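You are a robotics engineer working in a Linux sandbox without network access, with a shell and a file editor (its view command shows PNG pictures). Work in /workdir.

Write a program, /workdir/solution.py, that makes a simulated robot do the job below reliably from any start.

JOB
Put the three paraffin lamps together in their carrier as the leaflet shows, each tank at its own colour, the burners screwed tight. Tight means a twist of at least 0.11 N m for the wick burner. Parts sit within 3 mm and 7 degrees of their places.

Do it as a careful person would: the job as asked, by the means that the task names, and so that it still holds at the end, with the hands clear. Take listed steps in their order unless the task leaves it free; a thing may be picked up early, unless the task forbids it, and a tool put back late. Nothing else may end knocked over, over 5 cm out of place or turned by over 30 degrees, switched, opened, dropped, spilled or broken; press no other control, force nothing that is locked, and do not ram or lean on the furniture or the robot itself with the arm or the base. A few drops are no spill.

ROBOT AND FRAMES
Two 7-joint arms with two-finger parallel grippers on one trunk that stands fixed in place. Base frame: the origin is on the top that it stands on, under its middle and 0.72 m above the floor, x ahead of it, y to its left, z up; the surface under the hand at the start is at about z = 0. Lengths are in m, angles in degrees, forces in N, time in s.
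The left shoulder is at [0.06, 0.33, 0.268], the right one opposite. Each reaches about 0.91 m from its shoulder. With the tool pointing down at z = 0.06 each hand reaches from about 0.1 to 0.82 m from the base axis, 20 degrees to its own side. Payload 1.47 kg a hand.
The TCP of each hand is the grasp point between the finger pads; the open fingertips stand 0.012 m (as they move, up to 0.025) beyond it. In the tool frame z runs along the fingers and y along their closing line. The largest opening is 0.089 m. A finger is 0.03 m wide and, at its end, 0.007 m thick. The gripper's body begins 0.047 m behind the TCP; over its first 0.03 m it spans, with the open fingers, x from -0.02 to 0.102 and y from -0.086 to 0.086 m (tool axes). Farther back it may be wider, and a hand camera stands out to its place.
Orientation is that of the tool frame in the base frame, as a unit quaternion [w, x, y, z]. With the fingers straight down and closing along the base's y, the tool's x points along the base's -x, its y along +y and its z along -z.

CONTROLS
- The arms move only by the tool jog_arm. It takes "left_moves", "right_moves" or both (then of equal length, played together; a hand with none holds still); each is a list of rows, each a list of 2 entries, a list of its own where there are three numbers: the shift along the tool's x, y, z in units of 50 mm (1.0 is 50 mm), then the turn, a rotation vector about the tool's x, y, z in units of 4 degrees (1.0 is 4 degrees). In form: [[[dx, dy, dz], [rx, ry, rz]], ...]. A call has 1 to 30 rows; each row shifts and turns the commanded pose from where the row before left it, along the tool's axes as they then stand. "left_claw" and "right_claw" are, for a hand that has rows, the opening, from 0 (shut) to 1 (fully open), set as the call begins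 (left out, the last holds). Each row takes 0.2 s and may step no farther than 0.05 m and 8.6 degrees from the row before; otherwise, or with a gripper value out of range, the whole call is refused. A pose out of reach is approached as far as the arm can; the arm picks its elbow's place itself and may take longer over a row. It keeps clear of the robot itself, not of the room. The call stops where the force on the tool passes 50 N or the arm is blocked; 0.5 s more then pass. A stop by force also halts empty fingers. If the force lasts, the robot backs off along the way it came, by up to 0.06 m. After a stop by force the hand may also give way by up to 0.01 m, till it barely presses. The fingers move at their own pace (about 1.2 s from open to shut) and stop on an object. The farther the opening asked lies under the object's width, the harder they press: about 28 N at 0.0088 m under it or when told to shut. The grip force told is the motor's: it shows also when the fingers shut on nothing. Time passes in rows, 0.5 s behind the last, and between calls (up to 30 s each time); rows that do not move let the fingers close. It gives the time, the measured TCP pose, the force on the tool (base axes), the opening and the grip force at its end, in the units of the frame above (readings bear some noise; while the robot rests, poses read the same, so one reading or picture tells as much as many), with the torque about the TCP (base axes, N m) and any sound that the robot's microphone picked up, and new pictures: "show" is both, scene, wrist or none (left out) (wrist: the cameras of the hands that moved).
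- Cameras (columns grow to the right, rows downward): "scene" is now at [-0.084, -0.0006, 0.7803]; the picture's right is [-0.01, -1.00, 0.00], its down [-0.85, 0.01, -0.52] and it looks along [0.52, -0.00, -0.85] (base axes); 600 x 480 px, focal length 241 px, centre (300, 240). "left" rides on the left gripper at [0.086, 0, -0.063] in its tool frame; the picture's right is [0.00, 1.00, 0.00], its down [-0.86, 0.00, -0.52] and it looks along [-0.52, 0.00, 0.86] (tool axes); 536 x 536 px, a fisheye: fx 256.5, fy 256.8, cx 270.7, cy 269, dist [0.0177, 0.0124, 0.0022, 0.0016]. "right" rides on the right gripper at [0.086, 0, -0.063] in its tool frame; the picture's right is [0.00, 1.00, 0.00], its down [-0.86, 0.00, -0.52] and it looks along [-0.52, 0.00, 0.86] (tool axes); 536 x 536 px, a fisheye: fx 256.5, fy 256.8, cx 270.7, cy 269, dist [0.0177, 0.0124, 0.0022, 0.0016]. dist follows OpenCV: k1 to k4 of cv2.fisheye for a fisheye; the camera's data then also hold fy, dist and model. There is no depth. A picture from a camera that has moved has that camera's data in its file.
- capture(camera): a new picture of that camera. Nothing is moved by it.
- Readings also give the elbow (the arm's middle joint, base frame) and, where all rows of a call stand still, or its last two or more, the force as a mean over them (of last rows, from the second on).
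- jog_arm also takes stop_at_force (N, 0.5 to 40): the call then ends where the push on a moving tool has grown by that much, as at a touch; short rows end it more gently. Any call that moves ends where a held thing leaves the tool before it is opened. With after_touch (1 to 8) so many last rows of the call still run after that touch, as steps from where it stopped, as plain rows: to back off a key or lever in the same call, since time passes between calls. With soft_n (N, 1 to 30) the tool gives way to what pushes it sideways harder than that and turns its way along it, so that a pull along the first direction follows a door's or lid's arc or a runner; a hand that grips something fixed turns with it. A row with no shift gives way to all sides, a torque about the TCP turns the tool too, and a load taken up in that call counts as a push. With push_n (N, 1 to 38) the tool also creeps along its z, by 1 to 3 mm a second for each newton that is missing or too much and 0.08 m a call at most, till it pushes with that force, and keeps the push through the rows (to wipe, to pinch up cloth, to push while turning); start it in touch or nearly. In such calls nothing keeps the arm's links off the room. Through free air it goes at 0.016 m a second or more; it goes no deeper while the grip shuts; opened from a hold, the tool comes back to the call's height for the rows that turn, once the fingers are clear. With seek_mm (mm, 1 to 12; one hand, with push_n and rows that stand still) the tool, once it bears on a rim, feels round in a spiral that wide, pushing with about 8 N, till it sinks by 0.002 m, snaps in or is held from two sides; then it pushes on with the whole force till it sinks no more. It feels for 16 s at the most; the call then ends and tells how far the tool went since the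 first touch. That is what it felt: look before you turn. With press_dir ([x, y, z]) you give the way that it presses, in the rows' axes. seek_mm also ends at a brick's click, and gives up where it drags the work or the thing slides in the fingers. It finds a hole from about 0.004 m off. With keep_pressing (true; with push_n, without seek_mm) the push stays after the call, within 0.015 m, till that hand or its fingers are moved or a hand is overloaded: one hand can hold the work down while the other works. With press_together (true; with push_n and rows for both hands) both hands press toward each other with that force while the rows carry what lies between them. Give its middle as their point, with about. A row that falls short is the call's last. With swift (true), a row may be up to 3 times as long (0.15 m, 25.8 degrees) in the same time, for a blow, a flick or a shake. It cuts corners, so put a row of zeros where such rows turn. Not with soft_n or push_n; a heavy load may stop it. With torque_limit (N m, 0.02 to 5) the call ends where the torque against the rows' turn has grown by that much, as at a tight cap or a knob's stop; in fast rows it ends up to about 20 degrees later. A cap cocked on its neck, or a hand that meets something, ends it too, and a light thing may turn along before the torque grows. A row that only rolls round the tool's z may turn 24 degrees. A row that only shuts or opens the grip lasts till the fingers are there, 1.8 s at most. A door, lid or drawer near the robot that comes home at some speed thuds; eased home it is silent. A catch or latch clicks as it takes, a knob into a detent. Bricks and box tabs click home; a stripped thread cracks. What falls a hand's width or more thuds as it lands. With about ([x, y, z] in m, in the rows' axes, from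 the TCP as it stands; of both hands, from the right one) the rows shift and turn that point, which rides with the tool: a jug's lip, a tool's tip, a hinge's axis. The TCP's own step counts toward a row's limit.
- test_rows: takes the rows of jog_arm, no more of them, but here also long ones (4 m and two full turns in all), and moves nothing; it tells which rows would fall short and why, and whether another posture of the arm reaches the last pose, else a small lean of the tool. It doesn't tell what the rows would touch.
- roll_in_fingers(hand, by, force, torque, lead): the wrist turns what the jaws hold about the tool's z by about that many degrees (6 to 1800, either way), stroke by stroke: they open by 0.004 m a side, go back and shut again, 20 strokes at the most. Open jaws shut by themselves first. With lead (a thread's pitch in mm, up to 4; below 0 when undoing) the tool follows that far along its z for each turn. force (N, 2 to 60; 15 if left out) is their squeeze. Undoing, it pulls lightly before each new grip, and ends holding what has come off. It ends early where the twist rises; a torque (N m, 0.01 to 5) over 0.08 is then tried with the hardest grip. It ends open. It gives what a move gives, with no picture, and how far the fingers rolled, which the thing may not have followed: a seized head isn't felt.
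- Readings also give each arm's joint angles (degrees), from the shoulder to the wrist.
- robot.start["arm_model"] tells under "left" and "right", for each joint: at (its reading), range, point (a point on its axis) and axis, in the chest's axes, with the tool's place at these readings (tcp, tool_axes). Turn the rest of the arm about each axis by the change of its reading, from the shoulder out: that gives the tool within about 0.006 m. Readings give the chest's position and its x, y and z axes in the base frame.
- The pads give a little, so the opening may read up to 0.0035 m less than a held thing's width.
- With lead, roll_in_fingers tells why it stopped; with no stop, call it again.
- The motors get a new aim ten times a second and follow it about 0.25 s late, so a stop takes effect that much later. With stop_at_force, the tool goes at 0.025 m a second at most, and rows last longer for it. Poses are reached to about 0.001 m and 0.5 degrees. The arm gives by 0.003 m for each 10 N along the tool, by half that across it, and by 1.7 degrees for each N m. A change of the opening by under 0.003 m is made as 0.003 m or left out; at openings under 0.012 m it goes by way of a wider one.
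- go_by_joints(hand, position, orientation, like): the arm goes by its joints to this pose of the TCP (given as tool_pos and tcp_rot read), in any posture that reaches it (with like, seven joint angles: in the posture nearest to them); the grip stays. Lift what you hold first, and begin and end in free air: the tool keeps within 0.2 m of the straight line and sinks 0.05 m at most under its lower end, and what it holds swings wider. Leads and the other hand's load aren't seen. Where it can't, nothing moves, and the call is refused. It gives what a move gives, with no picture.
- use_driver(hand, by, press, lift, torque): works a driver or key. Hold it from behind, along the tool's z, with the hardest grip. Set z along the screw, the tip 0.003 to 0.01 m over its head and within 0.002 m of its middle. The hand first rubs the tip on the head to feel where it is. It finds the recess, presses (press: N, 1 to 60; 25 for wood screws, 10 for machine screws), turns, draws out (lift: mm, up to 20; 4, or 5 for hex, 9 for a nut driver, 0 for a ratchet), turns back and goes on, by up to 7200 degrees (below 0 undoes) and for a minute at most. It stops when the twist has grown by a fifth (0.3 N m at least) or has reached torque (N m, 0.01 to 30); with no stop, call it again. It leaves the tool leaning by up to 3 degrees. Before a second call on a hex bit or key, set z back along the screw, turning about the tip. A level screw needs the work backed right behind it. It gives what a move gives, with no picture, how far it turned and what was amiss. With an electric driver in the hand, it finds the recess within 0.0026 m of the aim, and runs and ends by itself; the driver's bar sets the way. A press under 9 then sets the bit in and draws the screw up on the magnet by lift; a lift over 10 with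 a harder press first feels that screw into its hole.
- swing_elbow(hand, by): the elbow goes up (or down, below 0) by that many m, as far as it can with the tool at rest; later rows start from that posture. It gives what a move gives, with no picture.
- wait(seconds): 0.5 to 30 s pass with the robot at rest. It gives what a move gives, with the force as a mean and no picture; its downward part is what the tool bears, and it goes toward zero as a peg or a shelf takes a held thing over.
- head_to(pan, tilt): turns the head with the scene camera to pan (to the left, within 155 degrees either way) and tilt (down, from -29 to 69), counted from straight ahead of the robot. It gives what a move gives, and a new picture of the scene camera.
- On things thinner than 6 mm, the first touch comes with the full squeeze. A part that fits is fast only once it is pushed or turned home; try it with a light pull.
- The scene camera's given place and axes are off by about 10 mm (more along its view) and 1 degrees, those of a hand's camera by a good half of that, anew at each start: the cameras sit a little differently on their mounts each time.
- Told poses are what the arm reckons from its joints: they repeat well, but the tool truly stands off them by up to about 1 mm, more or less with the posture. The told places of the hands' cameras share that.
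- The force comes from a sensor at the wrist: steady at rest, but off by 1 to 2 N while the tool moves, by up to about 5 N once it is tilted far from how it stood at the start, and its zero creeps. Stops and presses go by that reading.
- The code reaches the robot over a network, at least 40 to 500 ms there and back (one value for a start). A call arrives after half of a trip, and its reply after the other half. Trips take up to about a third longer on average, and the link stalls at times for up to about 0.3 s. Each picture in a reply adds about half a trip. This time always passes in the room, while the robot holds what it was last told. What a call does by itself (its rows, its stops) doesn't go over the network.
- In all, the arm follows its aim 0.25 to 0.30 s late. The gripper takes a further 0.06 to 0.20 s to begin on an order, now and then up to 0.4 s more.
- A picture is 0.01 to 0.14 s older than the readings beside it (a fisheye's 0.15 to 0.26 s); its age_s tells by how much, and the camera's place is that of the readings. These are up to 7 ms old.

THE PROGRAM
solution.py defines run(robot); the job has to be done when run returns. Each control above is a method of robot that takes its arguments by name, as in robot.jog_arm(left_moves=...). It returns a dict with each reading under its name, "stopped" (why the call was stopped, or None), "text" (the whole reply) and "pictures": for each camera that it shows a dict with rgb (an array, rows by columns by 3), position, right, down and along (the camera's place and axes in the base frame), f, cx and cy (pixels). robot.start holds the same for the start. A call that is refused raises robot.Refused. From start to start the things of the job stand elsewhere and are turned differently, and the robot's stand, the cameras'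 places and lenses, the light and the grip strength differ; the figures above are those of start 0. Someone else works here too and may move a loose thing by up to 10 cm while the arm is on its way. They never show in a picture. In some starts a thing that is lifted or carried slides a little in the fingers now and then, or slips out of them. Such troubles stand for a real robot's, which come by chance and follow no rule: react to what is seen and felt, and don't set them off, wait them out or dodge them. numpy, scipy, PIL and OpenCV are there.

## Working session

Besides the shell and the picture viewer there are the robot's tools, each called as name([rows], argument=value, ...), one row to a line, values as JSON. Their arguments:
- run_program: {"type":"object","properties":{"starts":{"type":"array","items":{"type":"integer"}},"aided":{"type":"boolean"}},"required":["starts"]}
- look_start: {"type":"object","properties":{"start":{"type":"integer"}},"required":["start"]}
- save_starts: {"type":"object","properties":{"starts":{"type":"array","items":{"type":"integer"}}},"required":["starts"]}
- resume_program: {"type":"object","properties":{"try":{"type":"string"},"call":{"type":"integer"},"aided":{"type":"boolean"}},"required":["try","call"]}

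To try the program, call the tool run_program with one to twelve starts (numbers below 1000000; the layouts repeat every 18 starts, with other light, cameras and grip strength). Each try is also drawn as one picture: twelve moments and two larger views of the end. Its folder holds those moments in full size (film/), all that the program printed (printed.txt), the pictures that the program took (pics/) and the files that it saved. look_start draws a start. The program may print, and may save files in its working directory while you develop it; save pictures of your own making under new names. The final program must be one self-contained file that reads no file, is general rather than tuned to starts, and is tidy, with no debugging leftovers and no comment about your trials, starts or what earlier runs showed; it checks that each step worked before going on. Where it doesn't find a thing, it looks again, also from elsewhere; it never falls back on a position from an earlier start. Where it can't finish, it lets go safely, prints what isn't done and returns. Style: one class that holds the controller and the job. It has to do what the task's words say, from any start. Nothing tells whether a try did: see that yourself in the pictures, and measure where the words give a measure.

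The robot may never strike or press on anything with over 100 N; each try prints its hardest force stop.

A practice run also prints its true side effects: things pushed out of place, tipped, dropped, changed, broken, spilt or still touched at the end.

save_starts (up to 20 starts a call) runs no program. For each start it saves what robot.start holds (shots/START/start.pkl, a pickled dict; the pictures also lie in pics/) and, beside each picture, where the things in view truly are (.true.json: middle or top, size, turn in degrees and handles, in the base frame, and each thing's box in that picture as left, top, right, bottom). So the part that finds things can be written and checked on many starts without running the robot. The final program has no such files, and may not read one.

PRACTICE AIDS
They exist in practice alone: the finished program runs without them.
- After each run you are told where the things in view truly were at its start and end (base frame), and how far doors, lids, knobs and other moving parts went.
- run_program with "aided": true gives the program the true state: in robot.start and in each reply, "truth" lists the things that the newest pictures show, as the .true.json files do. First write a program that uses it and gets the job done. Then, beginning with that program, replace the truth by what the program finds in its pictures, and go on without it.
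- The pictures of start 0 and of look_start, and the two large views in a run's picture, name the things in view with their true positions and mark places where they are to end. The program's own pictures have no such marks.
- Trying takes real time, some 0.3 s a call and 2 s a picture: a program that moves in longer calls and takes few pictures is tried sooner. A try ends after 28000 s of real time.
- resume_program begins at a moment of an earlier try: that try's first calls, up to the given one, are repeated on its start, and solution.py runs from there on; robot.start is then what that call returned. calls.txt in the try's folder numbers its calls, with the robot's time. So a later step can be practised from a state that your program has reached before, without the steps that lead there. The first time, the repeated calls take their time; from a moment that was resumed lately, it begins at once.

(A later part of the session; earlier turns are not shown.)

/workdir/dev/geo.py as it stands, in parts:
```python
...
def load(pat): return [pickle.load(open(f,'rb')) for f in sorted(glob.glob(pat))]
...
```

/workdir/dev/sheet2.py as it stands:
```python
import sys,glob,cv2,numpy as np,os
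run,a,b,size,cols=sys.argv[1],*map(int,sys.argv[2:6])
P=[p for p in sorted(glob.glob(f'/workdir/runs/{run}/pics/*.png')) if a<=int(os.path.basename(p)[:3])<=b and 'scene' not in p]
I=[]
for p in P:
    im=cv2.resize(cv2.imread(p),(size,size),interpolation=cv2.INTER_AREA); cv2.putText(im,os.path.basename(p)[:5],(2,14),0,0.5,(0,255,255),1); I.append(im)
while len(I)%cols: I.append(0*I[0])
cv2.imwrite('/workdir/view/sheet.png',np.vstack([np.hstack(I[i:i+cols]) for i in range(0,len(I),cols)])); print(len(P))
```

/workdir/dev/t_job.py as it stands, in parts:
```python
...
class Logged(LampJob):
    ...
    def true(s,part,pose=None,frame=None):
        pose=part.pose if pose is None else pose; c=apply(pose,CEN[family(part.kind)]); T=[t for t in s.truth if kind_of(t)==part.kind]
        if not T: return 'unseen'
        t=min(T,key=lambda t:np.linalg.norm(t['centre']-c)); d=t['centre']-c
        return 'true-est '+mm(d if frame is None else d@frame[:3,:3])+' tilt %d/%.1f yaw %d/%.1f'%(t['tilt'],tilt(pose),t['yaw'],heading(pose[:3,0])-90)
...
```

```bash
cd /workdir; cat src/c_motion.py
```

```text
class LampJob:
    """The controller and the job."""

    def __init__(self, robot):
        self.robot = robot
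        self.reading = robot.start
        self.random = np.random.default_rng(0)
        self.arms = {hand: self.build_arm(hand) for hand in HANDS}
        self.things = [Record(kind="stand", pose=np.eye(4))]
        self.room, self.carrier, self.rack, self.rail = (Record(kind=kind, pose=None)
                                                         for kind in ("room", "carrier", "rack", "rail"))
        self.places = [Record(step=step, paint=paint, kind=f"{paint} tank" if step == "tank" else step,
                              part=None, done=False, bumps=0, retakes=0, turned=0.0, lean=0)
                       for step in STEPS for paint in PAINTS]
        self.unexplored = True
        self.misses, self.phantoms = [], []
        self.held = {hand: None for hand in HANDS}
        self.mounts = {hand: self.told_mount(hand) for hand in HANDS}
        self.casts = {hand: [] for hand in HANDS}

    # Readings and commands

    def command(self, name, **arguments):
        self.reading = getattr(self.robot, name)(**arguments)
        return self.reading

    def tool(self, hand):
        w, x, y, z = self.reading[hand + "_tcp_rot"]
        return nudge(np.r_[self.reading[hand + "_tool_pos"], Rotation.from_quat([x, y, z, w]).as_rotvec()])

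    def joints(self, hand):
        return np.radians(self.reading[hand + "_joint angles"])

    def opening(self, hand):
        return float(np.clip(self.reading[hand + "_gripper_width"], 0, FULL_OPENING))

    def set_opening(self, hand, opening, rows=1, **options):
        """Stand still while the fingers go to an opening, or stay as they are for None."""
        if opening is not None:
            options[hand + "_claw"] = float(np.clip(opening / FULL_OPENING, 0, 1))
        return self.command("jog_arm", **{hand + "_moves": [[[0, 0, 0], [0, 0, 0]]] * rows}, **options)

    def glide(self, hand, *goals, step=0.025, **options):
        """Move the tool along straight lines through some poses. Tells whether it got there without being stopped."""
        poses = [self.tool(hand)]
        for start, goal in zip(poses + list(goals), goals):
            way = invert(start) @ goal
            swing = np.degrees(Rotation.from_matrix(way[:3, :3]).magnitude())
            most = 31 - len(poses) if goal is goals[-1] else 10
            count = min(int(max(np.linalg.norm(way[:3, 3]) / step, swing / 6)) + 1, most)
            poses += [blend(start, goal, (i + 1) / count) for i in range(count)]
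        steps = [invert(a) @ b for a, b in zip(poses, poses[1:])]
        rows = [[(s[:3, 3] / 0.05).tolist(), (Rotation.from_matrix(s[:3, :3]).as_rotvec(degrees=True) / 4).tolist()]
                for s in steps]
        return not self.command("jog_arm", **{hand + "_moves": rows}, **options)["stopped"]

    def rise(self, hand, by):
        return self.glide(hand, shift(z=by) @ self.tool(hand))

    # Kinematics

    def build_arm(self, hand):
        """Joint twists, balls that fill the links, and a table of postures to start searches from."""
        model, chest = self.robot.start["arm_model"][hand], np.array(self.robot.start["chest position"])
        points, axes = np.array(model["point"]) + chest, unit(np.array(model["axis"], float))
        twists = np.zeros((7, 4, 4))
        twists[:, :3, :3] = np.cross(np.eye(3), axes[:, None])
        twists[:, :3, 3] = -np.cross(axes, points)
        tool = shift(*(np.array(model["tcp"]) + chest))
        tool[:3, :3] = Rotation.from_matrix(np.array(model["tool_axes"]).T).as_matrix()
        shoulder, elbow, wrist, flange = points[[1, 3, 4, 6]]
        upper, fore = unit(points[2] - shoulder), axes[4] * np.sign((wrist - elbow) @ axes[4])
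        a, b, c = axes[[1, 3, 5]] * np.array([[1], [-1], [-1]]) * (1 if hand == "right" else -1)
        bend = wrist - 0.3425 * fore
        spine = [(shoulder * [1, 1, 0], 0, 0), (shoulder, 0, 0.05), (shoulder + 0.065 * a, 1, 0.052),
                 (shoulder + 0.06 * a + 0.118 * upper, 2, 0.052), (shoulder + 0.11 * upper - 0.005 * a, 2, 0.052),
                 (shoulder + 0.21 * upper, 2, 0.046),
                 (0.4 * elbow + 0.6 * (shoulder + 0.255 * upper) - 0.014 * b, 3, 0.046),
                 (elbow - 0.017 * b, 3, 0.046), (elbow + 0.068 * b, 3, 0.045), (bend + 0.098 * fore + 0.062 * b, 4, 0.043),
                 (bend + 0.09 * fore, 4, 0.045), (bend + 0.185 * fore, 4, 0.042),
                 (wrist + 0.05 * c - 0.085 * fore, 5, 0.033), (wrist + 0.048 * c, 5, 0.039), (wrist - 0.022 * c, 5, 0.042),
                 (flange - 0.1 * tool[:3, 2] - 0.006 * c, 6, 0.047), (flange, 6, 0.042)]
        balls = np.array([(*point, 1, radius + 0.005, link) for (p, _, _), (q, link, radius) in zip(spine, spine[1:])
                          for point in np.linspace(q, p, int(np.linalg.norm(q - p) / 0.045) + 1, endpoint=False)])
        arm = Record(at=np.radians(model["at"]), limits=np.radians(model["range"]).T, points=points, axes=axes,
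                     twists=twists, tool=tool, balls=balls[:, :4], radii=balls[:, 4], link=balls[:, 5].astype(int))
        seeds = self.random.normal([0, -0.2, 0, 2.1, 0, 1.3, 0], [1.2, 0.7, 0.7, 0.6, 0.9, 0.7, 0], (40000, 7))
        arm.seeds = seeds[np.all((seeds > arm.limits[0]) & (seeds < arm.limits[1]), 1)]
        arm.seed_tools = self.links(arm, arm.seeds)[:, 7] @ tool
        arm.seed_tree = cKDTree(np.c_[arm.seed_tools[:, :3, 3], 0.25 * arm.seed_tools[:, :3, 2]])
        return arm

    @staticmethod
    def links(arm, postures):
        """How each link has moved from the model's posture, for a batch of postures."""
        frames = np.tile(np.eye(4), (len(postures), 8, 1, 1))
        for j, twist in enumerate(arm.twists):
            a = (postures[:, j] - arm.at[j])[:, None, None]
            frames[:, j + 1] = frames[:, j] @ (np.eye(4) + np.sin(a) * twist + (1 - np.cos(a)) * (twist @ twist))
        return frames

    def solve(self, arm, goals, postures, rounds=14):
        """Damped inverse kinematics for a batch. Gives the postures and which of them reach their goals."""
        for _ in range(rounds):
            frames = self.links(arm, postures)
            tools = frames[:, 7] @ arm.tool
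            axes = np.einsum("njab,jb->nja", frames[:, :7, :3, :3], arm.axes)
            points = np.einsum("njab,jb->nja", frames[:, :7, :3, :3], arm.points) + frames[:, :7, :3, 3]
            twist = np.cross(tools[:, :3, :3], goals[:, :3, :3], axis=1).sum(2) / 2
            error = np.c_[goals[:, :3, 3] - tools[:, :3, 3], 0.3 * twist]
            jacobian = np.concatenate([np.cross(axes, tools[:, None, :3, 3] - points), 0.3 * axes], 2)
            normal = jacobian.transpose(0, 2, 1) @ jacobian + 2e-4 * np.eye(6)
            step = (jacobian @ np.linalg.solve(normal, error[..., None]))[..., 0]
            step *= 0.4 / np.maximum(np.abs(step).max(1, keepdims=True), 0.4)
            postures = np.clip(postures + step, arm.limits[0] + 0.03, arm.limits[1] - 0.03)
        return postures, np.abs(tools - goals).max((1, 2)) < 5e-4

    def seeds(self, hand, goals, count):
        arm = self.arms[hand]
        index = arm.seed_tree.query(np.c_[goals[:, :3, 3], 0.25 * goals[:, :3, 2]], count - 1)[1]
        present = np.broadcast_to(self.joints(hand), (len(goals), 1, 7))
        postures = np.concatenate([arm.seeds[index], present], 1)
        tools = (self.links(arm, postures.reshape(-1, 7))[:, 7] @ arm.tool).reshape(len(goals), count, 4, 4)
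        along = np.einsum("ksab,ka->ksb", tools[..., :3, :2], goals[:, :3, 0])
        roll = np.arctan2(along[..., 1], along[..., 0]) * np.sign(arm.axes[6] @ arm.tool[:3, 2])
        postures[..., 6] = (postures[..., 6] + roll + np.pi) % (2 * np.pi) - np.pi
        return postures.reshape(-1, 7)

    # Keeping clear

    def solids(self, without=()):
        """Everything on and around the table that isn't in a hand, and the space that hasn't been seen to be free."""
        loose = [t for t in self.things if not any(t is u for u in (*without, *self.held.values()))]
        unknown = [box((-1, 1), (-1, 1), (0, 0.095))] if self.unexplored else []
        if self.room.pose is None:
            unknown += [box((-3, 3), (-3, -0.5), (-3, 3)), box((0.39, 1), (-1, 1), (0, 0.27))]
        return [solid for thing in loose for solid in placed(thing.pose, SHAPES[thing.kind])] + unknown

    def surroundings(self, hand, without=(), parked=True):
        """What a hand has to keep clear of: the things, and the other arm as it stands or will stand when parked."""
        other = OTHER[hand]
        balls = self.robot_balls(other, np.r_[PARKED, self.joints(other)[6]] if parked else self.joints(other))
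        return Record(solids=self.solids(without), balls=balls[balls[:, 3] > 0.01] + [0, 0, 0, 0.015])

    def hand_balls(self, hand, opening=None):
        """Balls that fill the gripper and what it holds, in the tool frame."""
        balls = gripper_balls(self.opening(hand) if opening is None else opening)
        part = self.held[hand]
        if part is None:
            return balls
        load = [(*apply(part.grip @ s.pose, point), s.half.min()) for s in SHAPES[part.kind]
                for point in np.array(np.meshgrid(*[np.unique([h, 0, -h]) for h in s.half - s.half.min()])).reshape(3, -1).T]
        return np.vstack([balls, load])

    def robot_balls(self, hand, posture):
        """Balls that fill an arm and its gripper, in the base frame."""
        arm, balls = self.arms[hand], gripper_balls(self.opening(hand))
        frames = self.links(arm, posture[None])[0]
        tool = self.tool(hand) if np.array_equal(posture, self.joints(hand)) else frames[7] @ arm.tool
        return np.vstack([np.c_[np.einsum("mab,mb->ma", frames[arm.link, :3], arm.balls), arm.radii],
                          np.c_[apply(tool, balls[:, :3]), balls[:, 3]]])

    @staticmethod
    def room_at(centres, around, limit):
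        """Free space around points, not told beyond the limit."""
        room, flat = distance(centres, around.solids, limit), centres.reshape(-1, 3).T.copy()
        outside = np.linalg.norm(around.balls[:, :3] - np.clip(around.balls[:, :3], flat.min(1), flat.max(1)), axis=1)
        for ball in around.balls[outside < around.balls[:, 3] + limit]:
            room = np.minimum(room, np.linalg.norm(flat - ball[:3, None], axis=0).reshape(room.shape) - ball[3])
        return room

    def hand_gaps(self, tools, balls, around):
        """Free space around each ball of the hand, for a batch of tool poses."""
        return self.room_at(balls[:, :3] @ tools[:, :3, :3].transpose(0, 2, 1) + tools[:, None, :3, 3], around, 0.07) - balls[:, 3]

    def arm_gaps(self, arm, frames, around):
        """Free space around the moving links, toward the room, the other arm and the arm's own trunk."""
        centres = np.einsum("nmab,mb->nma", frames[:, arm.link, :3], arm.balls)
        moving, inner, outer = arm.link > 0, arm.link <= 2, arm.link >= 5
        elbow_play = 0.015 * np.isin(arm.link, (3, 4))
        gaps = self.room_at(centres[:, moving], around, 0.14) - (arm.radii + elbow_play)[moving]
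        bulk = gripper_balls(FULL_OPENING)
        bulk = bulk[bulk[:, 3] > 0.01]
        tools = frames[:, 7] @ arm.tool
        ends = np.concatenate([centres[:, outer], bulk[:, :3] @ tools[:, :3, :3].transpose(0, 2, 1) + tools[:, None, :3, 3]], 1)
        own = (np.linalg.norm(ends[:, :, None] - centres[:, None, inner], axis=3) - arm.radii[inner]).min(2)
        return np.c_[gaps, own - np.r_[arm.radii[outer], bulk[:, 3] + 0.02]]

    def rate(self, hand, paths, balls, around, margin=0.001, tries=14):
        """Best postures for each candidate path of tool poses, and its cost (infinite where it can't be done)."""
        arm, paths = self.arms[hand], np.array(paths)
        count, length = paths.shape[:2]
        if count > 100:
            halves = [self.rate(hand, half, balls, around, margin, tries) for half in np.array_split(paths, 2)]
            return [np.concatenate(results) for results in zip(*halves)]
        best, costs, free = np.zeros((count, length, 7)), np.full(count, np.inf), np.arange(count)
        for tested in (balls[balls[:, 3] > 0.01], balls):
            gaps = self.hand_gaps(paths[free].reshape(-1, 4, 4), tested, around).reshape(len(free), -1)
            free, gaps = free[gaps.min(1) > margin], gaps[gaps.min(1) > margin]
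            if len(free) == 0:
                return best, costs
        closeness = np.exp(-gaps / np.tile(0.002 + 0.3 * balls[:, 3], length))
        costs[free] = 3 * closeness.max(1) + 0.2 * closeness.sum(1) / length
        postures, chain, strain = self.seeds(hand, paths[free, 0], tries), [], 0
        for i in range(length):
            postures, reached = self.solve(arm, np.repeat(paths[free, i], tries, 0), postures, 8 if i else 16)
            room = self.arm_gaps(arm, self.links(arm, postures), around).min(1)
            slack = np.minimum(postures - arm.limits[0], arm.limits[1] - postures)
            here = (6 * np.exp(-np.maximum(room, 0) / 0.015) + 4 * np.exp(-slack / 0.08).sum(1)
                    + 0.3 * postures[:, 2] ** 2 + 0.1 * postures[:, 4] ** 2 + 2 * np.exp(-(postures[:, 5] / 0.3) ** 2))
            strain = np.maximum(strain, np.where(reached & (room > 0.004) & (slack.min(1) > 0.05), here, np.inf))
            chain.append(postures)
        strain = strain + 0.12 * np.abs(chain[0] - self.joints(hand)) @ [2, 2, 2, 2, 2, 2, 1]
        pick = np.arange(len(free)) * tries + strain.reshape(-1, tries).argmin(1)
        best[free], costs[free] = np.stack(chain, 1)[pick], costs[free] + strain[pick]
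        return best, costs

    def route(self, hand, goal, samples, margin):
        """Postures that lead to the goal posture by straight moves of the joints, or None."""
        arm, around, balls = self.arms[hand], self.surroundings(hand, parked=False), self.hand_balls(hand)
        start = self.joints(hand)

        def gaps(postures):
            frames = self.links(arm, postures)
            tools = frames[:, 7] @ arm.tool
            return np.c_[self.hand_gaps(tools, balls, around), self.arm_gaps(arm, frames, around)], tools

        end_gaps, ends = gaps(np.array([start, goal]))
        steepest = angle(ends[:, :3, 2], -UP).max() + (15 if self.held[hand] else 60)

        def is_free(a, b):
            postures = np.linspace(a, b, int(np.abs(b - a).max() / 0.03) + 2)
            room, tools = gaps(postures)
            away = np.abs(postures[:, None] - [start, goal]).max(2)[..., None]
            needed = np.minimum(margin, (end_gaps - 0.002 + 0.02 * away).min(1))
            return np.all(room > needed) and angle(tools[:, :3, 2], -UP).max() < steepest

        if is_free(start, goal):
            return [goal]
        shares = np.r_[0, 1, 0, 1, self.random.uniform(0, 1, samples)]
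        spread = np.r_[0, 0, 0, 0, self.random.uniform(0, 0.12, samples)]
        lifts = np.r_[0.06, 0.06, 0.15, 0.15, self.random.uniform(0.03, 0.3, samples)]
        seeds = start + shares[:, None] * (goal - start) + 5 * spread[:, None] * self.random.normal(size=(len(shares), 7))
        goals = self.links(arm, seeds)[:, 7] @ arm.tool
        for pose, share, wide, lift in zip(goals, shares, spread, lifts):
            line = blend(ends[0], ends[1], share)
            axis = np.cross(pose[:3, 2], line[:3, 2])
            pose[:] = nudge(np.r_[0, 0, 0, unit(axis) * np.radians(angle(pose[:3, 2], line[:3, 2]))]) @ pose
            pose[:3, 3] = line[:3, 3] + lift * UP + wide * self.random.normal(size=3) * [1, 1, 0]
        postures, reached = self.solve(arm, goals, seeds)
        nodes = np.vstack([start, goal, postures[reached & (gaps(postures)[0].min(1) > 0.01)]])
        lengths = np.linalg.norm((nodes[:, None] - nodes) * [1, 1, 1, 1, 0.7, 0.7, 0.3], axis=2) + 0.3
        cleared = {(0, 1): False}
        for _ in range(4 * samples):
            for (i, j), free in cleared.items():
                if not free:
                    lengths[i, j] = lengths[j, i] = 0
            before, way = dijkstra(lengths, indices=1, return_predecessors=True)[1], [0]
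            while before[way[-1]] >= 0:
                way.append(before[way[-1]])
            if len(way) == 1:
                break
            for edge in (tuple(sorted(pair)) for pair in zip(way, way[1:])):
                if edge not in cleared:
                    cleared[edge] = is_free(*nodes[list(edge)])
                if not cleared[edge]:
                    break
            else:
                return list(nodes[way[1:]])
        return None

    def travel(self, hand, goal):
        """Go to a posture through free air, in hops short enough to stay on the checked way."""
        arm, finer = self.arms[hand], 1
        for samples, margin in ((30, 0.018), (100, 0.018), (100, 0.012), (200, 0.008)):
            way = self.route(hand, goal, samples, margin)
            if way is None:
                continue
            try:
                for a, b in zip([self.joints(hand)] + way, way):
                    hops = finer * (int(np.max(np.abs(b - a) / [1, 0.8, 1, 0.8, 1.2, 1, 2.6])) + 1)
                    for posture in np.linspace(a, b, hops + 1)[1:]:
                        pose = self.links(arm, posture[None])[0, 7] @ arm.tool
                        x, y, z, w = Rotation.from_matrix(pose[:3, :3]).as_quat().tolist()
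                        if self.command("go_by_joints", hand=hand, position=pose[:3, 3].tolist(), orientation=[w, x, y, z],
                                        like=np.degrees(posture).tolist())["stopped"]:
                            return False
                return True
            except self.robot.Refused:
                finer *= 2
                self.rise(hand, 0.02)
        return False

    def go_to_best(self, hand, poses, penalties=0.0, margin=0.012):
        """Go to the most convenient of several tool poses. Gives its index, or None."""
        self.park(OTHER[hand])
        postures, costs = self.rate(hand, [[pose] for pose in poses], self.hand_balls(hand), self.surroundings(hand), margin)
        costs = costs + penalties
        for i in np.argsort(costs)[:4]:
            if np.isfinite(costs[i]) and self.travel(hand, postures[i, 0]):
                return i
        return None

    def park(self, hand):
        """Raise an arm out of the other's way, with its shoulder turned to the back."""
        return self.is_parked(hand) or self.travel(hand, np.r_[PARKED, self.joints(hand)[6]])

    def is_parked(self, hand):
        return np.abs(PARKED - self.joints(hand)[:6])[[1, 3, 5]].max() < 0.05
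```

```bash
cd /workdir; cat runs/030_start228/pics/008_right.json | head -c 700; echo; cat > dev/story.py <<'EOF'
import sys,glob,json,os,numpy as np
CARR={0:None}
for run in sys.argv[1:]:
    P=[p for p in sorted(glob.glob(f'/workdir/runs/{run}/pics/*.json')) if 'scene' not in p and 'true' not in p]
    rows=[]
    for p in P:
        j=json.load(open(p)); j=j.get('camera',j)
        pos,al,dn=(np.array(j[k]) for k in('position','along','down'))
        z=0.86*al-0.52*dn; x=-0.52*al-0.86*dn
        tcp=pos-0.086*x+0.063*z
        rows.append((int(os.path.basename(p)[:3]),os.path.basename(p)[4],tcp,np.degrees(np.arccos(np.clip(-z[2]/np.linalg.norm(z),-1,1)))))
    calls=[l.split() for l in open(f'/workdir/runs/{run}/calls.txt')]
    rolls=[int(c[0]) for c in calls if c[-1]=='roll_in_fingers']
    seats=np.array([[r for r in rows if r[0]<=n][-1][2][:2] for n in rolls])
    s=''
    for n,h,t,tilt in rows[2:]:
        d=np.linalg.norm(seats-t[:2],axis=1).min()
        c='C' if d<0.06 and t[2]<0.24 else ('h' if t[2]>0.19 else 'p')
        if any(0<=r-n and not any(n<m[0]<=r for m in rows) for r in rolls): c='S'
        s+=(f' {n}:' if c!='C' and c!='S' and s[-1:] in 'CS' else '')+c
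    print(run[4:],len(rolls),s)
EOF
python3 dev/story.py $(cd runs; ls -d 029_* 030_*)
```

```text
{"position": [0.3189, -0.1231, 0.3687], "right": [0.8636, -0.5042, 0.0014], "down": [-0.4757, -0.8138, 0.3338], "along": [-0.1672, -0.2889, -0.9426], "f": 256.5, "cx": 270.7, "cy": 269.0, "fy": 256.8, "dist": [0.0177, 0.0124, 0.0022, 0.0016], "model": "fisheye", "age_s": 0.173}
start216 4  11:hhhhhCC 33:pC 42:hhhhhCC 64:pC 71:ppCC 96:ppCC 116:ppSC 134:ppCS 164:ppSC 190:ppCC 220:ppCC 240:ppCC 260:ppCC 282:pppC 303:ppC 321:ppCCC 341:hppCC 363:ppCC 382:ppCCC 404:hhhCC 419:pCCC 437:hppCC 456:hhh
start217 6  11:hhhhhpppphhhhhppppC 75:pppppppCS 124:ppCS 145:ppS 169:pppppppppppppppppppppppppppppppppppphhhpphhpphhpphhhhh
start218 3  10:hhhhhCC 33:pC 43:hhhhhCC 62:pC 69:ppCC 92:ppCCCS 122:ppppS 153:pppCS 181:pppppppppppCC 252:pppppCC 290:pppppC 328:ppCC 345:hhpphhppCC 390:ppCCC 411:hCC 422:phCC 441:pCCCC 465:hppCC 486:ppCCCC 506:h
start219 4  7:hhhhpppphhhhhppppppppppppCS 128:ppSC 149:pCS 170:pppppppppppppppppppppppppphhhpphhpphhpphhpphhhhh
start220 4  11:hhhhhpppphhhhhpppppphhppppppppCS 135:ppCS 154:ppCS 180:ppppppppppppppppppppppppppppphhhhhhhpphhpphhpphhhhhhphhhhhpphhhhh
start221 4  11:hhhhhCC 38:pC 47:hhhhhCC 66:pC 73:ppCC 98:ppCCCS 129:ppppS 158:ppSC 184:ppppppppppCC 258:ppCC 277:pppppppppppppppppppppppppphhppC 441:hphhhhhhhhhhhpphhhhhhhhhhhhhhhpppppphhpphhpppphhppCCC 646:hCCCC 664:hpphhppCC 708:ppCCC 731:hh
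start222 4  7:hhhhhCC 29:pC 38:hhhhhCC 59:pC 70:ppCC 97:ppCCCS 127:ppppS 157:ppSC 186:ppppppppppCC 257:pppppCC 291:pphhpppppC 339:ppC 356:hhC 363:pphhhhppCCC 419:pphhpppppCCC 483:hhphhhhhhpphhhC 539:h
start223 5  10:hhhhhpppphhhhhppppppppppppppCS 128:ppCS 146:ppppCS 201:ppppppppppppppppppppppppphhhhhhhpphhhpphhpphhhhh
start224 5  10:hhhhhCC 32:pC 41:hhhhhCC 62:pC 69:ppppCC 101:ppCCCS 131:ppCSS 158:ppSS 190:pppppppppppppCC 275:ppCC 294:pppppC 330:ppCCC 348:hpphhppCC 391:ppCCCC 413:h
start225 4  10:hhhhhCC 31:pC 39:hhhhhCC 61:pC 68:ppCC 91:ppCCCS 120:ppppS 150:ppSC 178:ppppppCC 226:pppppppppCC 279:pppppC 314:ppC 331:hhC 338:pphhppCC 373:ppCC 392:hhC
start226 5  11:hhhhhCC 34:pC 43:hhhhhCC 64:pC 71:ppCC 93:ppCC 115:ppSC 135:ppSCCSSC 189:ppC 212:ppCC 232:pppppCC 269:ppCC 287:ppC 305:ppC 323:ppC 339:hhC 345:ppCC 362:ppCC 381:pphhpppppppppCC 469:ppp
start227 5  10:hhhhhpppphhhhhppppppppppphhpphhppppCS 161:ppCS 180:ppSS 205:pppppppppppppppppppppppppppphhhhhhhpphhhpphhpphhhhhhhphhhhpphhhhh
start228 5  8:hhhhhCC 36:pC 45:hhhhhCC 64:pC 71:ppppCC 98:hhCC 116:ppCSCCCS 157:pppS 193:pppppppppppCC 265:ppppppppppppC 338:pppC 360:hhCC 373:hhpphhpphhppCC 444:ppppppphhC 499:hh
start229 3  9:hhhhhCC 39:pC 48:hhhhhCC 69:pC 77:ppCC 100:ppCC 120:ppSC 140:ppSC 166:ppSC 193:ppCC 227:ppCC 244:ppCC 263:pppppCC 301:ppC 328:ppC 347:ppCCCCCC 381:hhC 392:hhhC 404:hhhppCC 433:ppCC 454:pppppCC 487:hhh
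start230 6  5:hhhhhhCC 37:pC 46:hhhhhCC 68:pC 76:ppppppCCCS 132:ppCS 153:pppS 189:pppppppppppppCC 278:pppppppppC 330:ppphCCC 357:hCC 364:pphhppCC 401:pphhhCC
start231 4  10:hhhhhpppphhhhhpppppCCC 100:ppppppppCSCS 164:ppCSC 194:ppppppppppppppppCC 297:ppppppppC 346:hhhhhhhpphhpphhppCC 424:hhh
start232 6  11:hhhhhCC 35:pC 44:hhhhhCC 64:pC 71:ppCC 93:ppCC 108:hhppCCCS 141:ppppCS 178:ppSC 208:pppppppppppppCC 298:ppCC 314:pppppC 348:ppC 363:hhCC 376:hC 380:hpphhppCC 418:ppCCCC 445:hC 449:hCC 459:pC 472:hCC 478:ppCC 494:hC 498:h
start233 4  8:hhhhhpppphhhhhppppppppppppCS 121:ppSS 138:ppppSC 176:pCC 191:ppppppppppppppppppppppppppppppphhhpphhpphhpphhpppphhppppphhhhh
start239 4  11:hhhhhpppphhhhhppppppppppppCSSCCS 148:ppSC 176:pppCC 214:ppCC 235:ppppppppppC 297:ppppppphhppCC 362:pphhpphhhhh
start240 4  9:hhhhhpppphhhhhppppppppppppSC 130:ppCS 147:pCS 168:ppppppppppppppppppppppppppppphhhhhhhpphhhpphhpphhhhh
start241 5  8:hhhhhpppphhhhhppppppppppppCS 119:ppCS 138:ppppCS 189:ppppppppppppppppppppppppphhhpphhpphhhpphhhhhh
start242 4  10:hhhhhCC 32:pC 41:hhhhhCC 63:pC 70:ppCC 95:ppCCCS 126:ppCSS 153:ppSC 182:pppppppppppppCC 269:ppCC 288:pppppC 324:ppCCCC 347:hCC 357:hhpphhppCC 399:ppCCC 419:hhCC 432:pCC 447:hhppCCC 471:hh
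start257 4  10:hhhhhpppphhhhhppppppCC 94:ppppppSC 135:pppSCCS 175:pppCC 215:ppCC 236:ppppppCC 277:ppC 306:pppppC 340:hC 344:hppCC 370:pphhppCCCC 421:hhh
start275 4  10:hhhhhpppphhhhhppppppCC 94:ppppppSC 135:ppSCCS 173:pppCC 211:ppCC 232:ppppppCC 270:ppC 292:pppppC 330:hC 334:hC 342:hhhC 355:hhhppCCC 388:pphhhppCCC 435:hhphhhhhhhhhhpphhhhh
```

```bash
cd /workdir; python3 - <<'EOF'
import re
s=open('dev/story.py').read()
s=s.replace("CARR={0:None}","""CARR={}
for p in glob.glob('/workdir/shots/*/**/*.true.json',recursive=True):
    n=int(p.split('/')[3]); t=json.load(open(p)); t=t if isinstance(t,list) else next(v for v in t.values() if isinstance(v,list))
    for o in t:
        if 'carrier' in json.dumps(o)[:80] and 'middle' in o: CARR[n%18]=np.array(o['middle'][:2])
""")
s=re.sub(r"    seats=.*\n","    seats=CARR[int(run.split('start')[1])%18]+np.array([[0,-.096],[0,0],[0,.096]])\n",s)
s=re.sub(r"        if any\(0<=r-n.*\n","",s)
s=s.replace("c='C' if d<0.06 and t[2]<0.24 else ('h' if t[2]>0.19 else 'p')","c='C' if d<0.06 and t[2]<0.19 else ('h' if t[2]>0.19 else 'p')")
open('dev/story.py','w').write(s)
EOF
python3 dev/story.py $(cd runs; ls -d 029_* 030_*)
```

```text
Traceback (most recent call last):
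  File "/workdir/dev/story.py", line 19, in <module>
    seats=CARR[int(run.split('start')[1])%18]+np.array([[0,-.096],[0,0],[0,.096]])
          ~~~~^^^^^^^^^^^^^^^^^^^^^^^^^^^^^^^
KeyError: 0
```

```bash
cd /workdir; ls shots | head -30 | tr '\n' ' '; find shots -name '*.true.json' | head -3; f=$(find shots -name '*scene*.true.json' | head -1); head -c 500 $f; echo; cat dev/truth.py | head -30
```

```text
0 1 10 1008 1009 1010 1011 1012 1013 1014 1015 1016 1017 1018 1019 1020 1021 1022 1023 1024 1025 1026 1027 1028 1029 1030 1031 1032 1033 1034 shots/3/pics/000_scene.true.json
shots/3/pics/000_right.true.json
shots/3/pics/000_left.true.json
{"time_s": 0.0, "things": [{"name": "lamp carrier", "centre": [0.26, 0.115, 0.026], "size": [0.3, 0.1, 0.052], "yaw": -90.0, "tilt": 0, "foot_top_z": [0.0, 0.052], "box": [226, 203, 370, 272]}, {"name": "red lamp tank", "centre": [0.322, 0.581, 0.027], "size": [0.054, 0.064, 0.046], "yaw": -26.0, "tilt": 9, "foot_top_z": [-0.002, 0.056], "box": [62, 231, 102, 263]}, {"name": "flame dome", "centre": [0.349, 0.038, 0.013], "size": [0.027, 0.027, 0.025], "yaw": 172.0, "tilt": 0, "foot_top_z": [0.0,
import json,glob
def things(s):
    out=[]
    for c in ('scene','left','right'):
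        for t in json.load(open(f'/workdir/shots/{s}/pics/000_{c}.true.json'))['things']:
            if not any(o['name']==t['name'] and o['centre']==t['centre'] for o in out): out.append(t)
    return sorted(out,key=lambda t:(t['name'],t['centre'][0]))
if __name__=='__main__':
    import pickle
    for s in range(18):
        d=pickle.load(open(f'/workdir/shots/{s}/start.pkl','rb'))
        print('==',s,d['left_tool_pos'],d['right_tool_pos'],d.get('head pan, tilt'))
        for t in things(s):
            print('  ',t['name'][:12].ljust(12),t['centre'],t['yaw'],t['tilt'], {k:v for k,v in t.items() if k not in('name','centre','yaw','tilt','box','size','foot_top_z')} or '')
```

```bash
cd /workdir; sed -i "s/and 'middle' in o: CARR\[n%18\]=np.array(o\['middle'\]\[:2\])/and 'centre' in o: CARR[n%18]=np.array(o['centre'][:2])/" dev/story.py; python3 dev/story.py $(cd runs; ls -d 029_* 030_*)
```

```text
start216 4  11:hhhhhCC 33:pC 42:hhhhhCC 64:pC 71:ppCC 96:ppCC 116:ppCC 134:ppCC 164:ppCC 190:ppCC 220:ppCC 240:ppCC 260:ppCC 282:pppC 303:ppC 321:ppC 337:hhhpphhpphhpphhhhhhhhphhhhpphhhhh
start217 6  11:hhhhhCC 35:pC 44:hhhhhCC 66:pC 72:ppCC 94:ppCC 114:ppCC 134:ppC 157:ppC 181:ppCC 213:ppppppppppppCC 286:ppCC 306:ppCC 327:ppC 345:ppC 363:ppC 380:hhhpphhpphhpphhhhh
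start218 3  10:hhhhhCC 33:pC 43:hhhhhCC 62:pC 69:ppCC 92:ppCC 113:ppCC 132:ppC 153:pppCC 181:pppCC 212:ppCC 232:ppCC 252:pppppCC 290:ppC 310:ppC 328:ppC 343:hhhpphhpphhpphhhhhhphhhphhhhhpphhpphhhhh
start219 4  7:hhhhCC 36:pC 45:hhhhhCC 66:pC 74:ppCC 98:ppCC 119:ppCC 138:ppC 161:ppC 181:ppCC 210:ppCC 231:ppCC 248:ppCC 267:ppC 293:ppC 312:ppC 328:hhhpphhpphhpphhpphhhhh
start220 4  11:hhhhhCC 35:pC 44:hhhhhCC 66:pC 73:pphhppCC 105:ppCC 125:ppCC 144:ppCC 171:ppC 191:ppCC 217:ppCC 236:ppCC 255:pppppCC 292:ppC 311:ppC 325:ppC 340:hhhhhhhpphhpphhpphhhhhhphhhhhpphhhhh
start221 4  11:hhhhhCC 38:pC 47:hhhhhCC 66:pC 73:ppCC 98:ppCC 118:ppCC 138:ppC 158:ppCC 184:ppCC 215:ppCC 237:ppCC 258:ppCC 277:ppCCCCCCCCCCCCCCCCCC 380:pppC 407:pphhppC 441:hphhhhhhhhhhhpphhhhhhhhhhhhhhhpppppphhpphhpppphhppC 642:hhhhhhhhpphhpphhpphhhhh
start222 4  7:hhhhhCC 29:pC 38:hhhhhCC 59:pC 70:ppCC 97:ppCC 116:ppCC 137:ppC 157:ppCC 186:ppCC 214:ppCC 235:ppCC 257:pppppCC 291:pphhppC 322:ppC 339:ppC 356:hhhpphhhhpphhhpphhppppphhhhhphhhhhhpphhhhh
start223 5  10:hhhhhCC 32:pC 41:hhhhhCC 62:pC 68:ppCCCC 99:ppCC 119:ppCC 137:ppC 159:ppC 179:pppppC 235:ppCC 253:ppCC 271:ppCC 290:ppC 308:ppC 325:ppC 339:hhhhhhhpphhhpphhpphhhhh
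start224 5  10:hhhhhCC 32:pC 41:hhhhhCC 62:pC 69:ppppCC 101:ppCC 120:ppCC 140:ppC 158:pCCC 190:ppCC 217:ppCC 236:pppppCC 275:ppCC 294:ppC 313:ppC 330:ppC 344:hhhpphhpphhpphhhhh
start225 4  10:hhhhhCC 31:pC 39:hhhhhCC 61:pC 68:ppCC 91:ppCC 110:ppCC 130:ppC 150:ppCC 178:ppCC 205:ppCC 226:ppCC 245:pppppCC 279:ppC 296:ppC 314:ppC 331:hhhpphhpphhpphhhhh
start226 5  11:hhhhhCC 34:pC 43:hhhhhCC 64:pC 71:ppCC 93:ppCC 115:ppCC 135:ppCC 162:ppCC 189:ppC 212:ppCC 232:pppppCC 269:ppCC 287:ppC 305:ppC 323:ppC 339:hhhpphhpphhpphhppppppppphhppp
start227 5  10:hhhhhCC 32:pC 41:hhhhhCC 62:pC 69:pppCC 96:pphhpphhppCC 152:ppCC 171:ppCC 197:ppC 216:pppCC 246:ppCC 263:ppCC 283:ppCC 302:ppC 319:ppC 335:ppCC 353:hhhhhhhpphhhpphhpphhhhhhhphhhhpphhhhh
start228 5  8:hhhhhCC 36:pC 45:hhhhhCC 64:pC 71:ppCC 93:pphhppCC 126:ppCC 146:ppC 169:ppC 193:pppCC 226:ppCC 246:ppCC 265:pppppCC 300:ppC 320:ppC 338:ppCC 360:hhhhhhpphhpphhpphhppppppphhhhh
start229 3  9:hhhhhCC 39:pC 48:hhhhhCC 69:pC 77:ppCC 100:ppCC 120:ppCC 140:ppCC 166:ppCC 193:ppCC 227:ppCC 244:ppCC 263:pppppCC 301:ppC 328:ppC 347:ppCCCCC 379:hhhhhhhhhhhpphhpphhppppphhhhh
start230 6  5:hhhhhhCC 37:pC 46:hhhhhCC 68:pC 76:ppCC 102:ppCC 122:ppCC 142:ppC 164:ppC 189:ppCC 222:ppCC 240:pppppCC 278:ppCC 294:ppC 312:ppC 330:ppC 344:hhhhhhhpphhpphhpphhhhh
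start231 4  10:hhhhhCC 33:pC 43:hhhhhCC 64:pC 74:ppppppCC 121:ppCC 142:ppCC 164:ppC 186:ppC 204:pppCC 235:ppCC 256:ppCC 276:ppCC 297:ppC 315:ppC 332:ppC 346:hhhhhhhpphhpphhpphhhhh
start232 6  11:hhhhhCC 35:pC 44:hhhhhCC 64:pC 71:ppCC 93:pppphhppCC 132:ppCC 151:ppCC 178:ppCC 208:ppCC 235:ppCC 262:pppppCC 298:ppCC 314:ppC 331:ppC 348:ppC 363:hhhhhhhpphhpphhpphhhhhhhhhphhhhpphhhhh
start233 4  8:hhhhhCC 31:pC 39:hhhhhCC 61:pC 68:ppCC 91:ppCC 112:ppCC 130:ppC 148:ppC 168:pppppCC 210:ppCC 229:ppCC 249:pppppCC 281:ppCCCCCC 319:ppC 335:ppC 352:hhhpphhpphhpphhpppphhppppphhhhh
start239 4  11:hhhhhCC 40:pC 49:hhhhhCC 69:pC 76:ppCC 98:ppCC 120:ppCC 138:ppCC 167:ppC 186:ppCC 214:ppCC 235:ppCC 256:ppCC 274:ppC 297:ppC 314:ppCC 336:hhpphhpphhpphhhhh
start240 4  9:hhhhhCC 32:pC 41:hhhhhCC 63:pC 74:ppCC 101:ppCC 120:ppCC 139:ppC 157:ppC 179:ppCC 207:ppCC 227:ppCC 247:pppppCC 281:ppC 299:ppC 316:ppC 330:hhhhhhhpphhhpphhpphhhhh
start241 5  8:hhhhhCC 31:pC 39:hhhhhCC 60:pC 67:ppCC 89:ppCC 109:ppCC 128:ppC 150:ppC 169:pppppC 223:ppCC 241:ppCC 259:ppCC 278:ppC 296:ppC 314:ppC 329:hhhpphhpphhhpphhhhhh
start242 4  10:hhhhhCC 32:pC 41:hhhhhCC 63:pC 70:ppCC 95:ppCC 115:ppCC 135:ppC 153:pCCC 182:ppCC 210:ppCC 230:pppppCC 269:ppCC 288:ppC 307:ppC 324:ppCC 342:hhhhhhhpphhpphhpphhhhhhhphhhhpphhhhh
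start257 4  10:hhhhhCC 35:pC 45:hhhhhCC 66:pC 72:ppCC 94:ppCC 115:ppCC 135:pppCC 166:ppC 185:ppCC 215:ppCC 236:ppCC 258:ppCC 277:ppC 306:ppC 325:ppC 340:hhhpphhpphhpphhhhhhh
start275 4  10:hhhhhCC 37:pC 46:hhhhhCC 65:pC 72:ppCC 94:ppCC 115:ppCC 135:ppCC 165:ppC 183:ppCC 211:ppCC 232:ppCC 253:ppCC 270:ppC 292:ppC 310:ppC 330:hhhhhhhhhhhpphhhpphhhpphhhhhphhhhhhhhhhpphhhhh
```

```bash
cd /workdir; python3 dev/sheet2.py 029_start222 285 600 170 9 && cp view/sheet.png view/s222.png; python3 dev/sheet2.py 029_start226 335 600 190 8 && cp view/sheet.png view/s226.png; python3 dev/sheet2.py 030_start228 355 600 190 8 && cp view/sheet.png view/s228.png; python3 dev/sheet2.py 030_start233 345 600 190 8 && cp view/sheet.png view/s233.png
```

```text
56
29
31
32
```

View /workdir/view/s222.png

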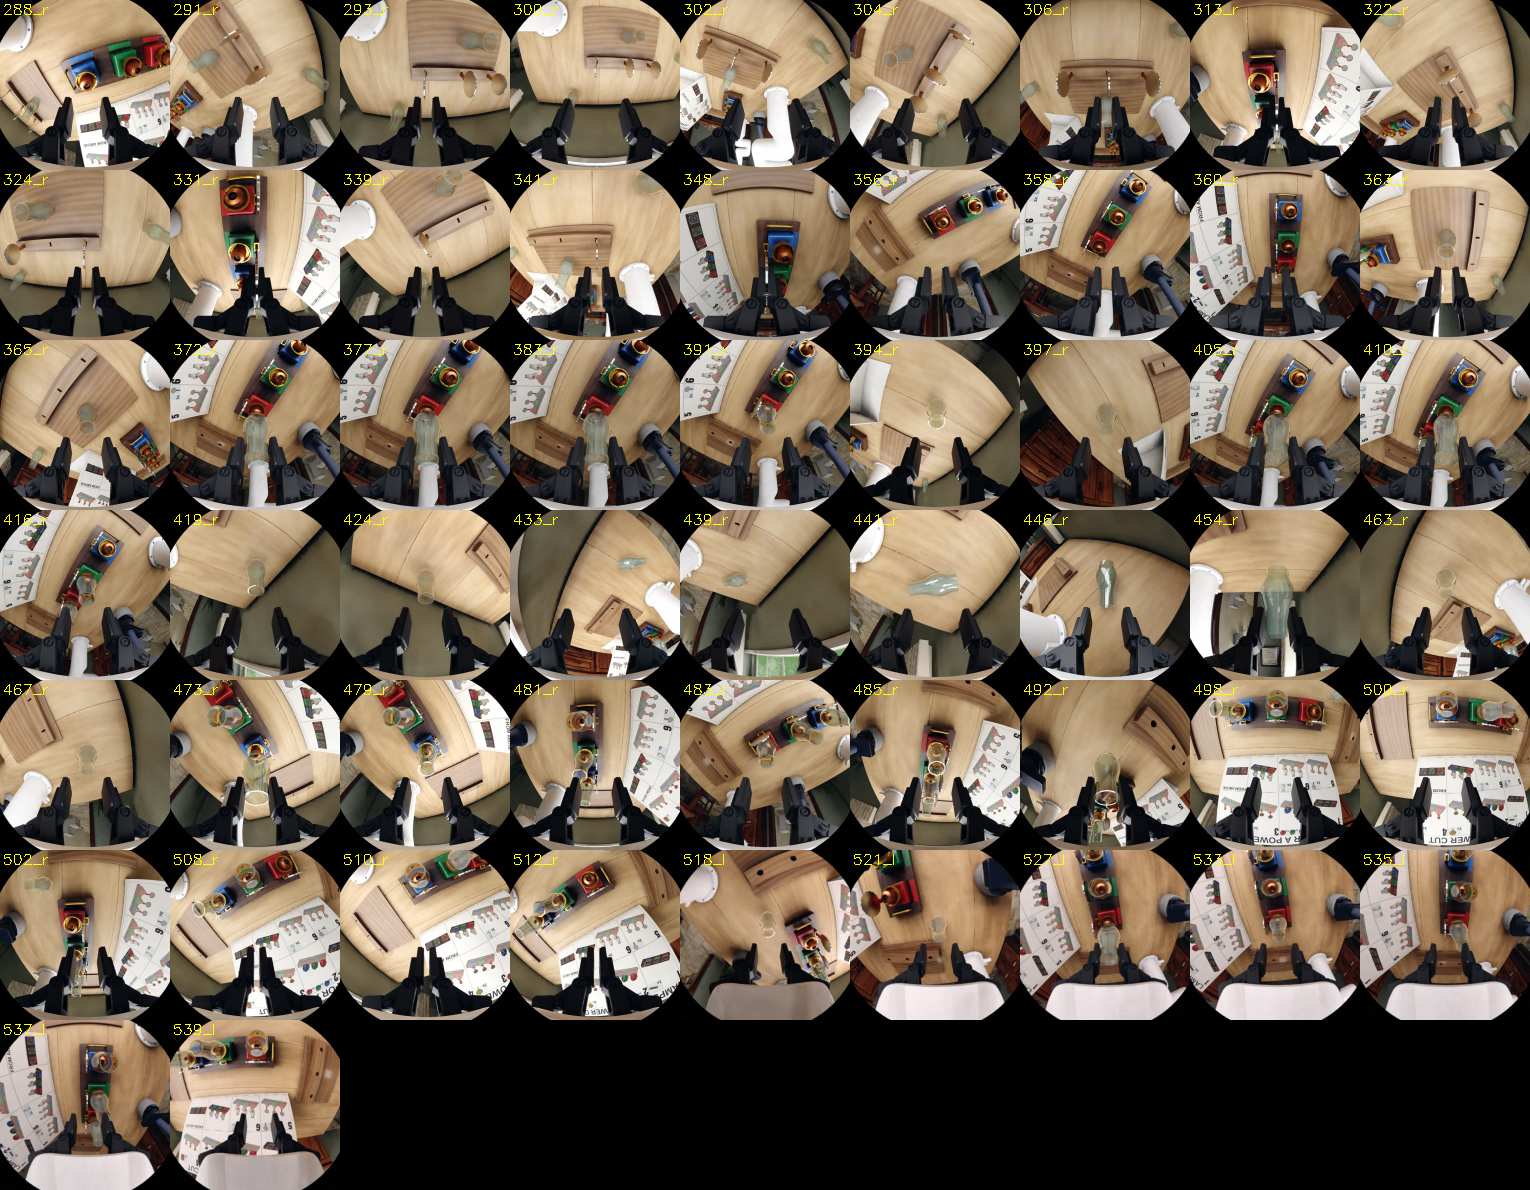

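View /workdir/view/s226.png

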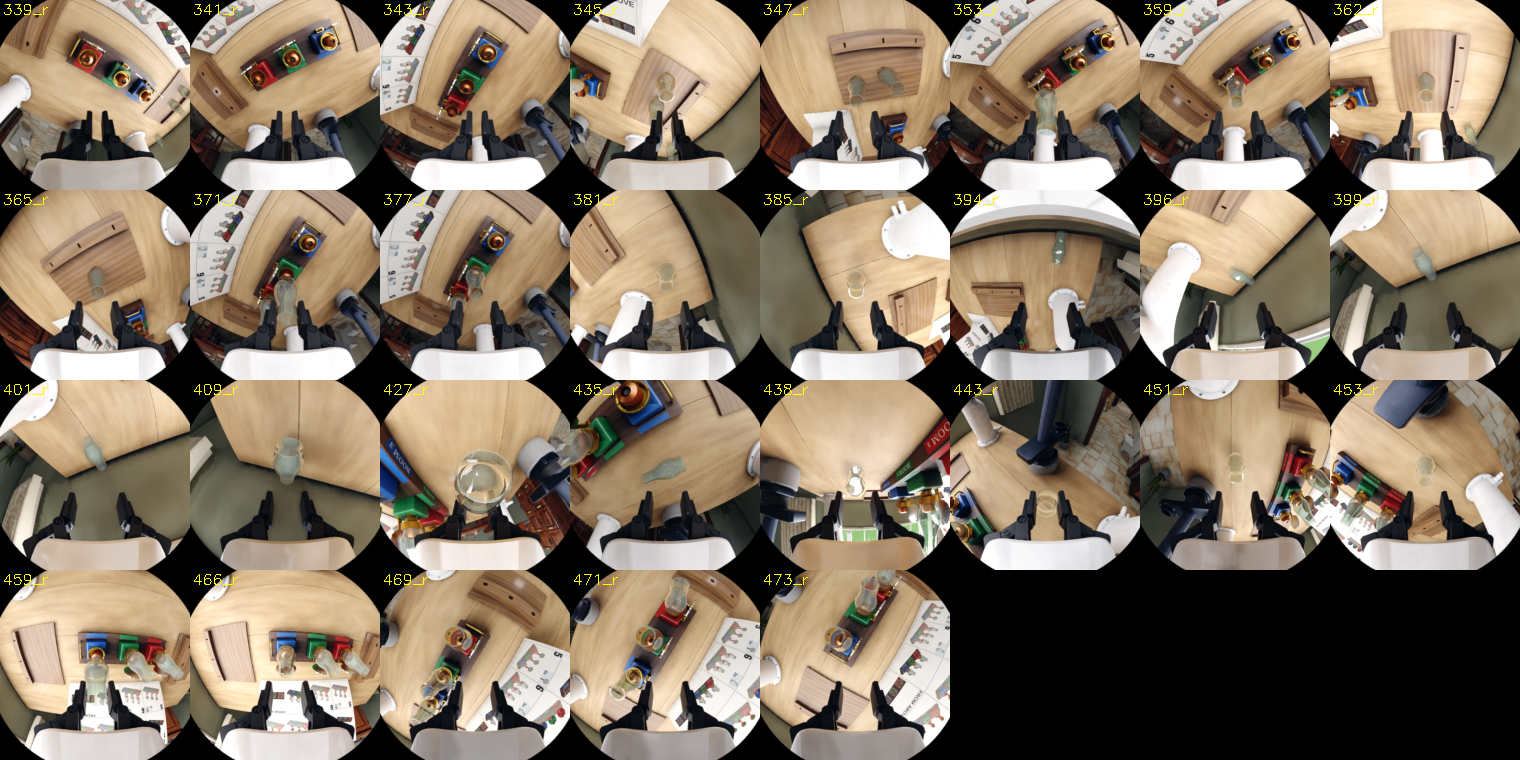

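```bash
cd /workdir; cat > dev/strips.py <<'EOF'
import sys,glob,cv2,numpy as np,os
size,cols=int(sys.argv[1]),int(sys.argv[2]); rows=[]
for spec in sys.argv[3:]:
    run,a,b=spec.split(':')
    P=[p for p in sorted(glob.glob(f'/workdir/runs/*_start{run}/pics/*.png')) if int(a)<=int(os.path.basename(p)[:3])<=int(b) and 'scene' not in p]
    I=[]
    for p in P:
        im=cv2.resize(cv2.imread(p)[20:450,53:483],(size,size),interpolation=cv2.INTER_AREA); cv2.putText(im,run+' '+os.path.basename(p)[:5],(2,14),0,0.45,(0,255,255),1); I.append(im)
    while len(I)%cols: I.append(0*I[0])
    rows+=[np.hstack(I[i:i+cols]) for i in range(0,len(I),cols)]
cv2.imwrite('/workdir/view/sheet.png',np.vstack(rows))
EOF
python3 dev/strips.py 190 8 220:73:104 227:96:151 228:93:125 232:93:131 && cp view/sheet.png view/a.png
python3 dev/strips.py 190 8 228:440:499 233:425:480 275:395:500 && cp view/sheet.png view/b.png
```

```text
(no output)
```

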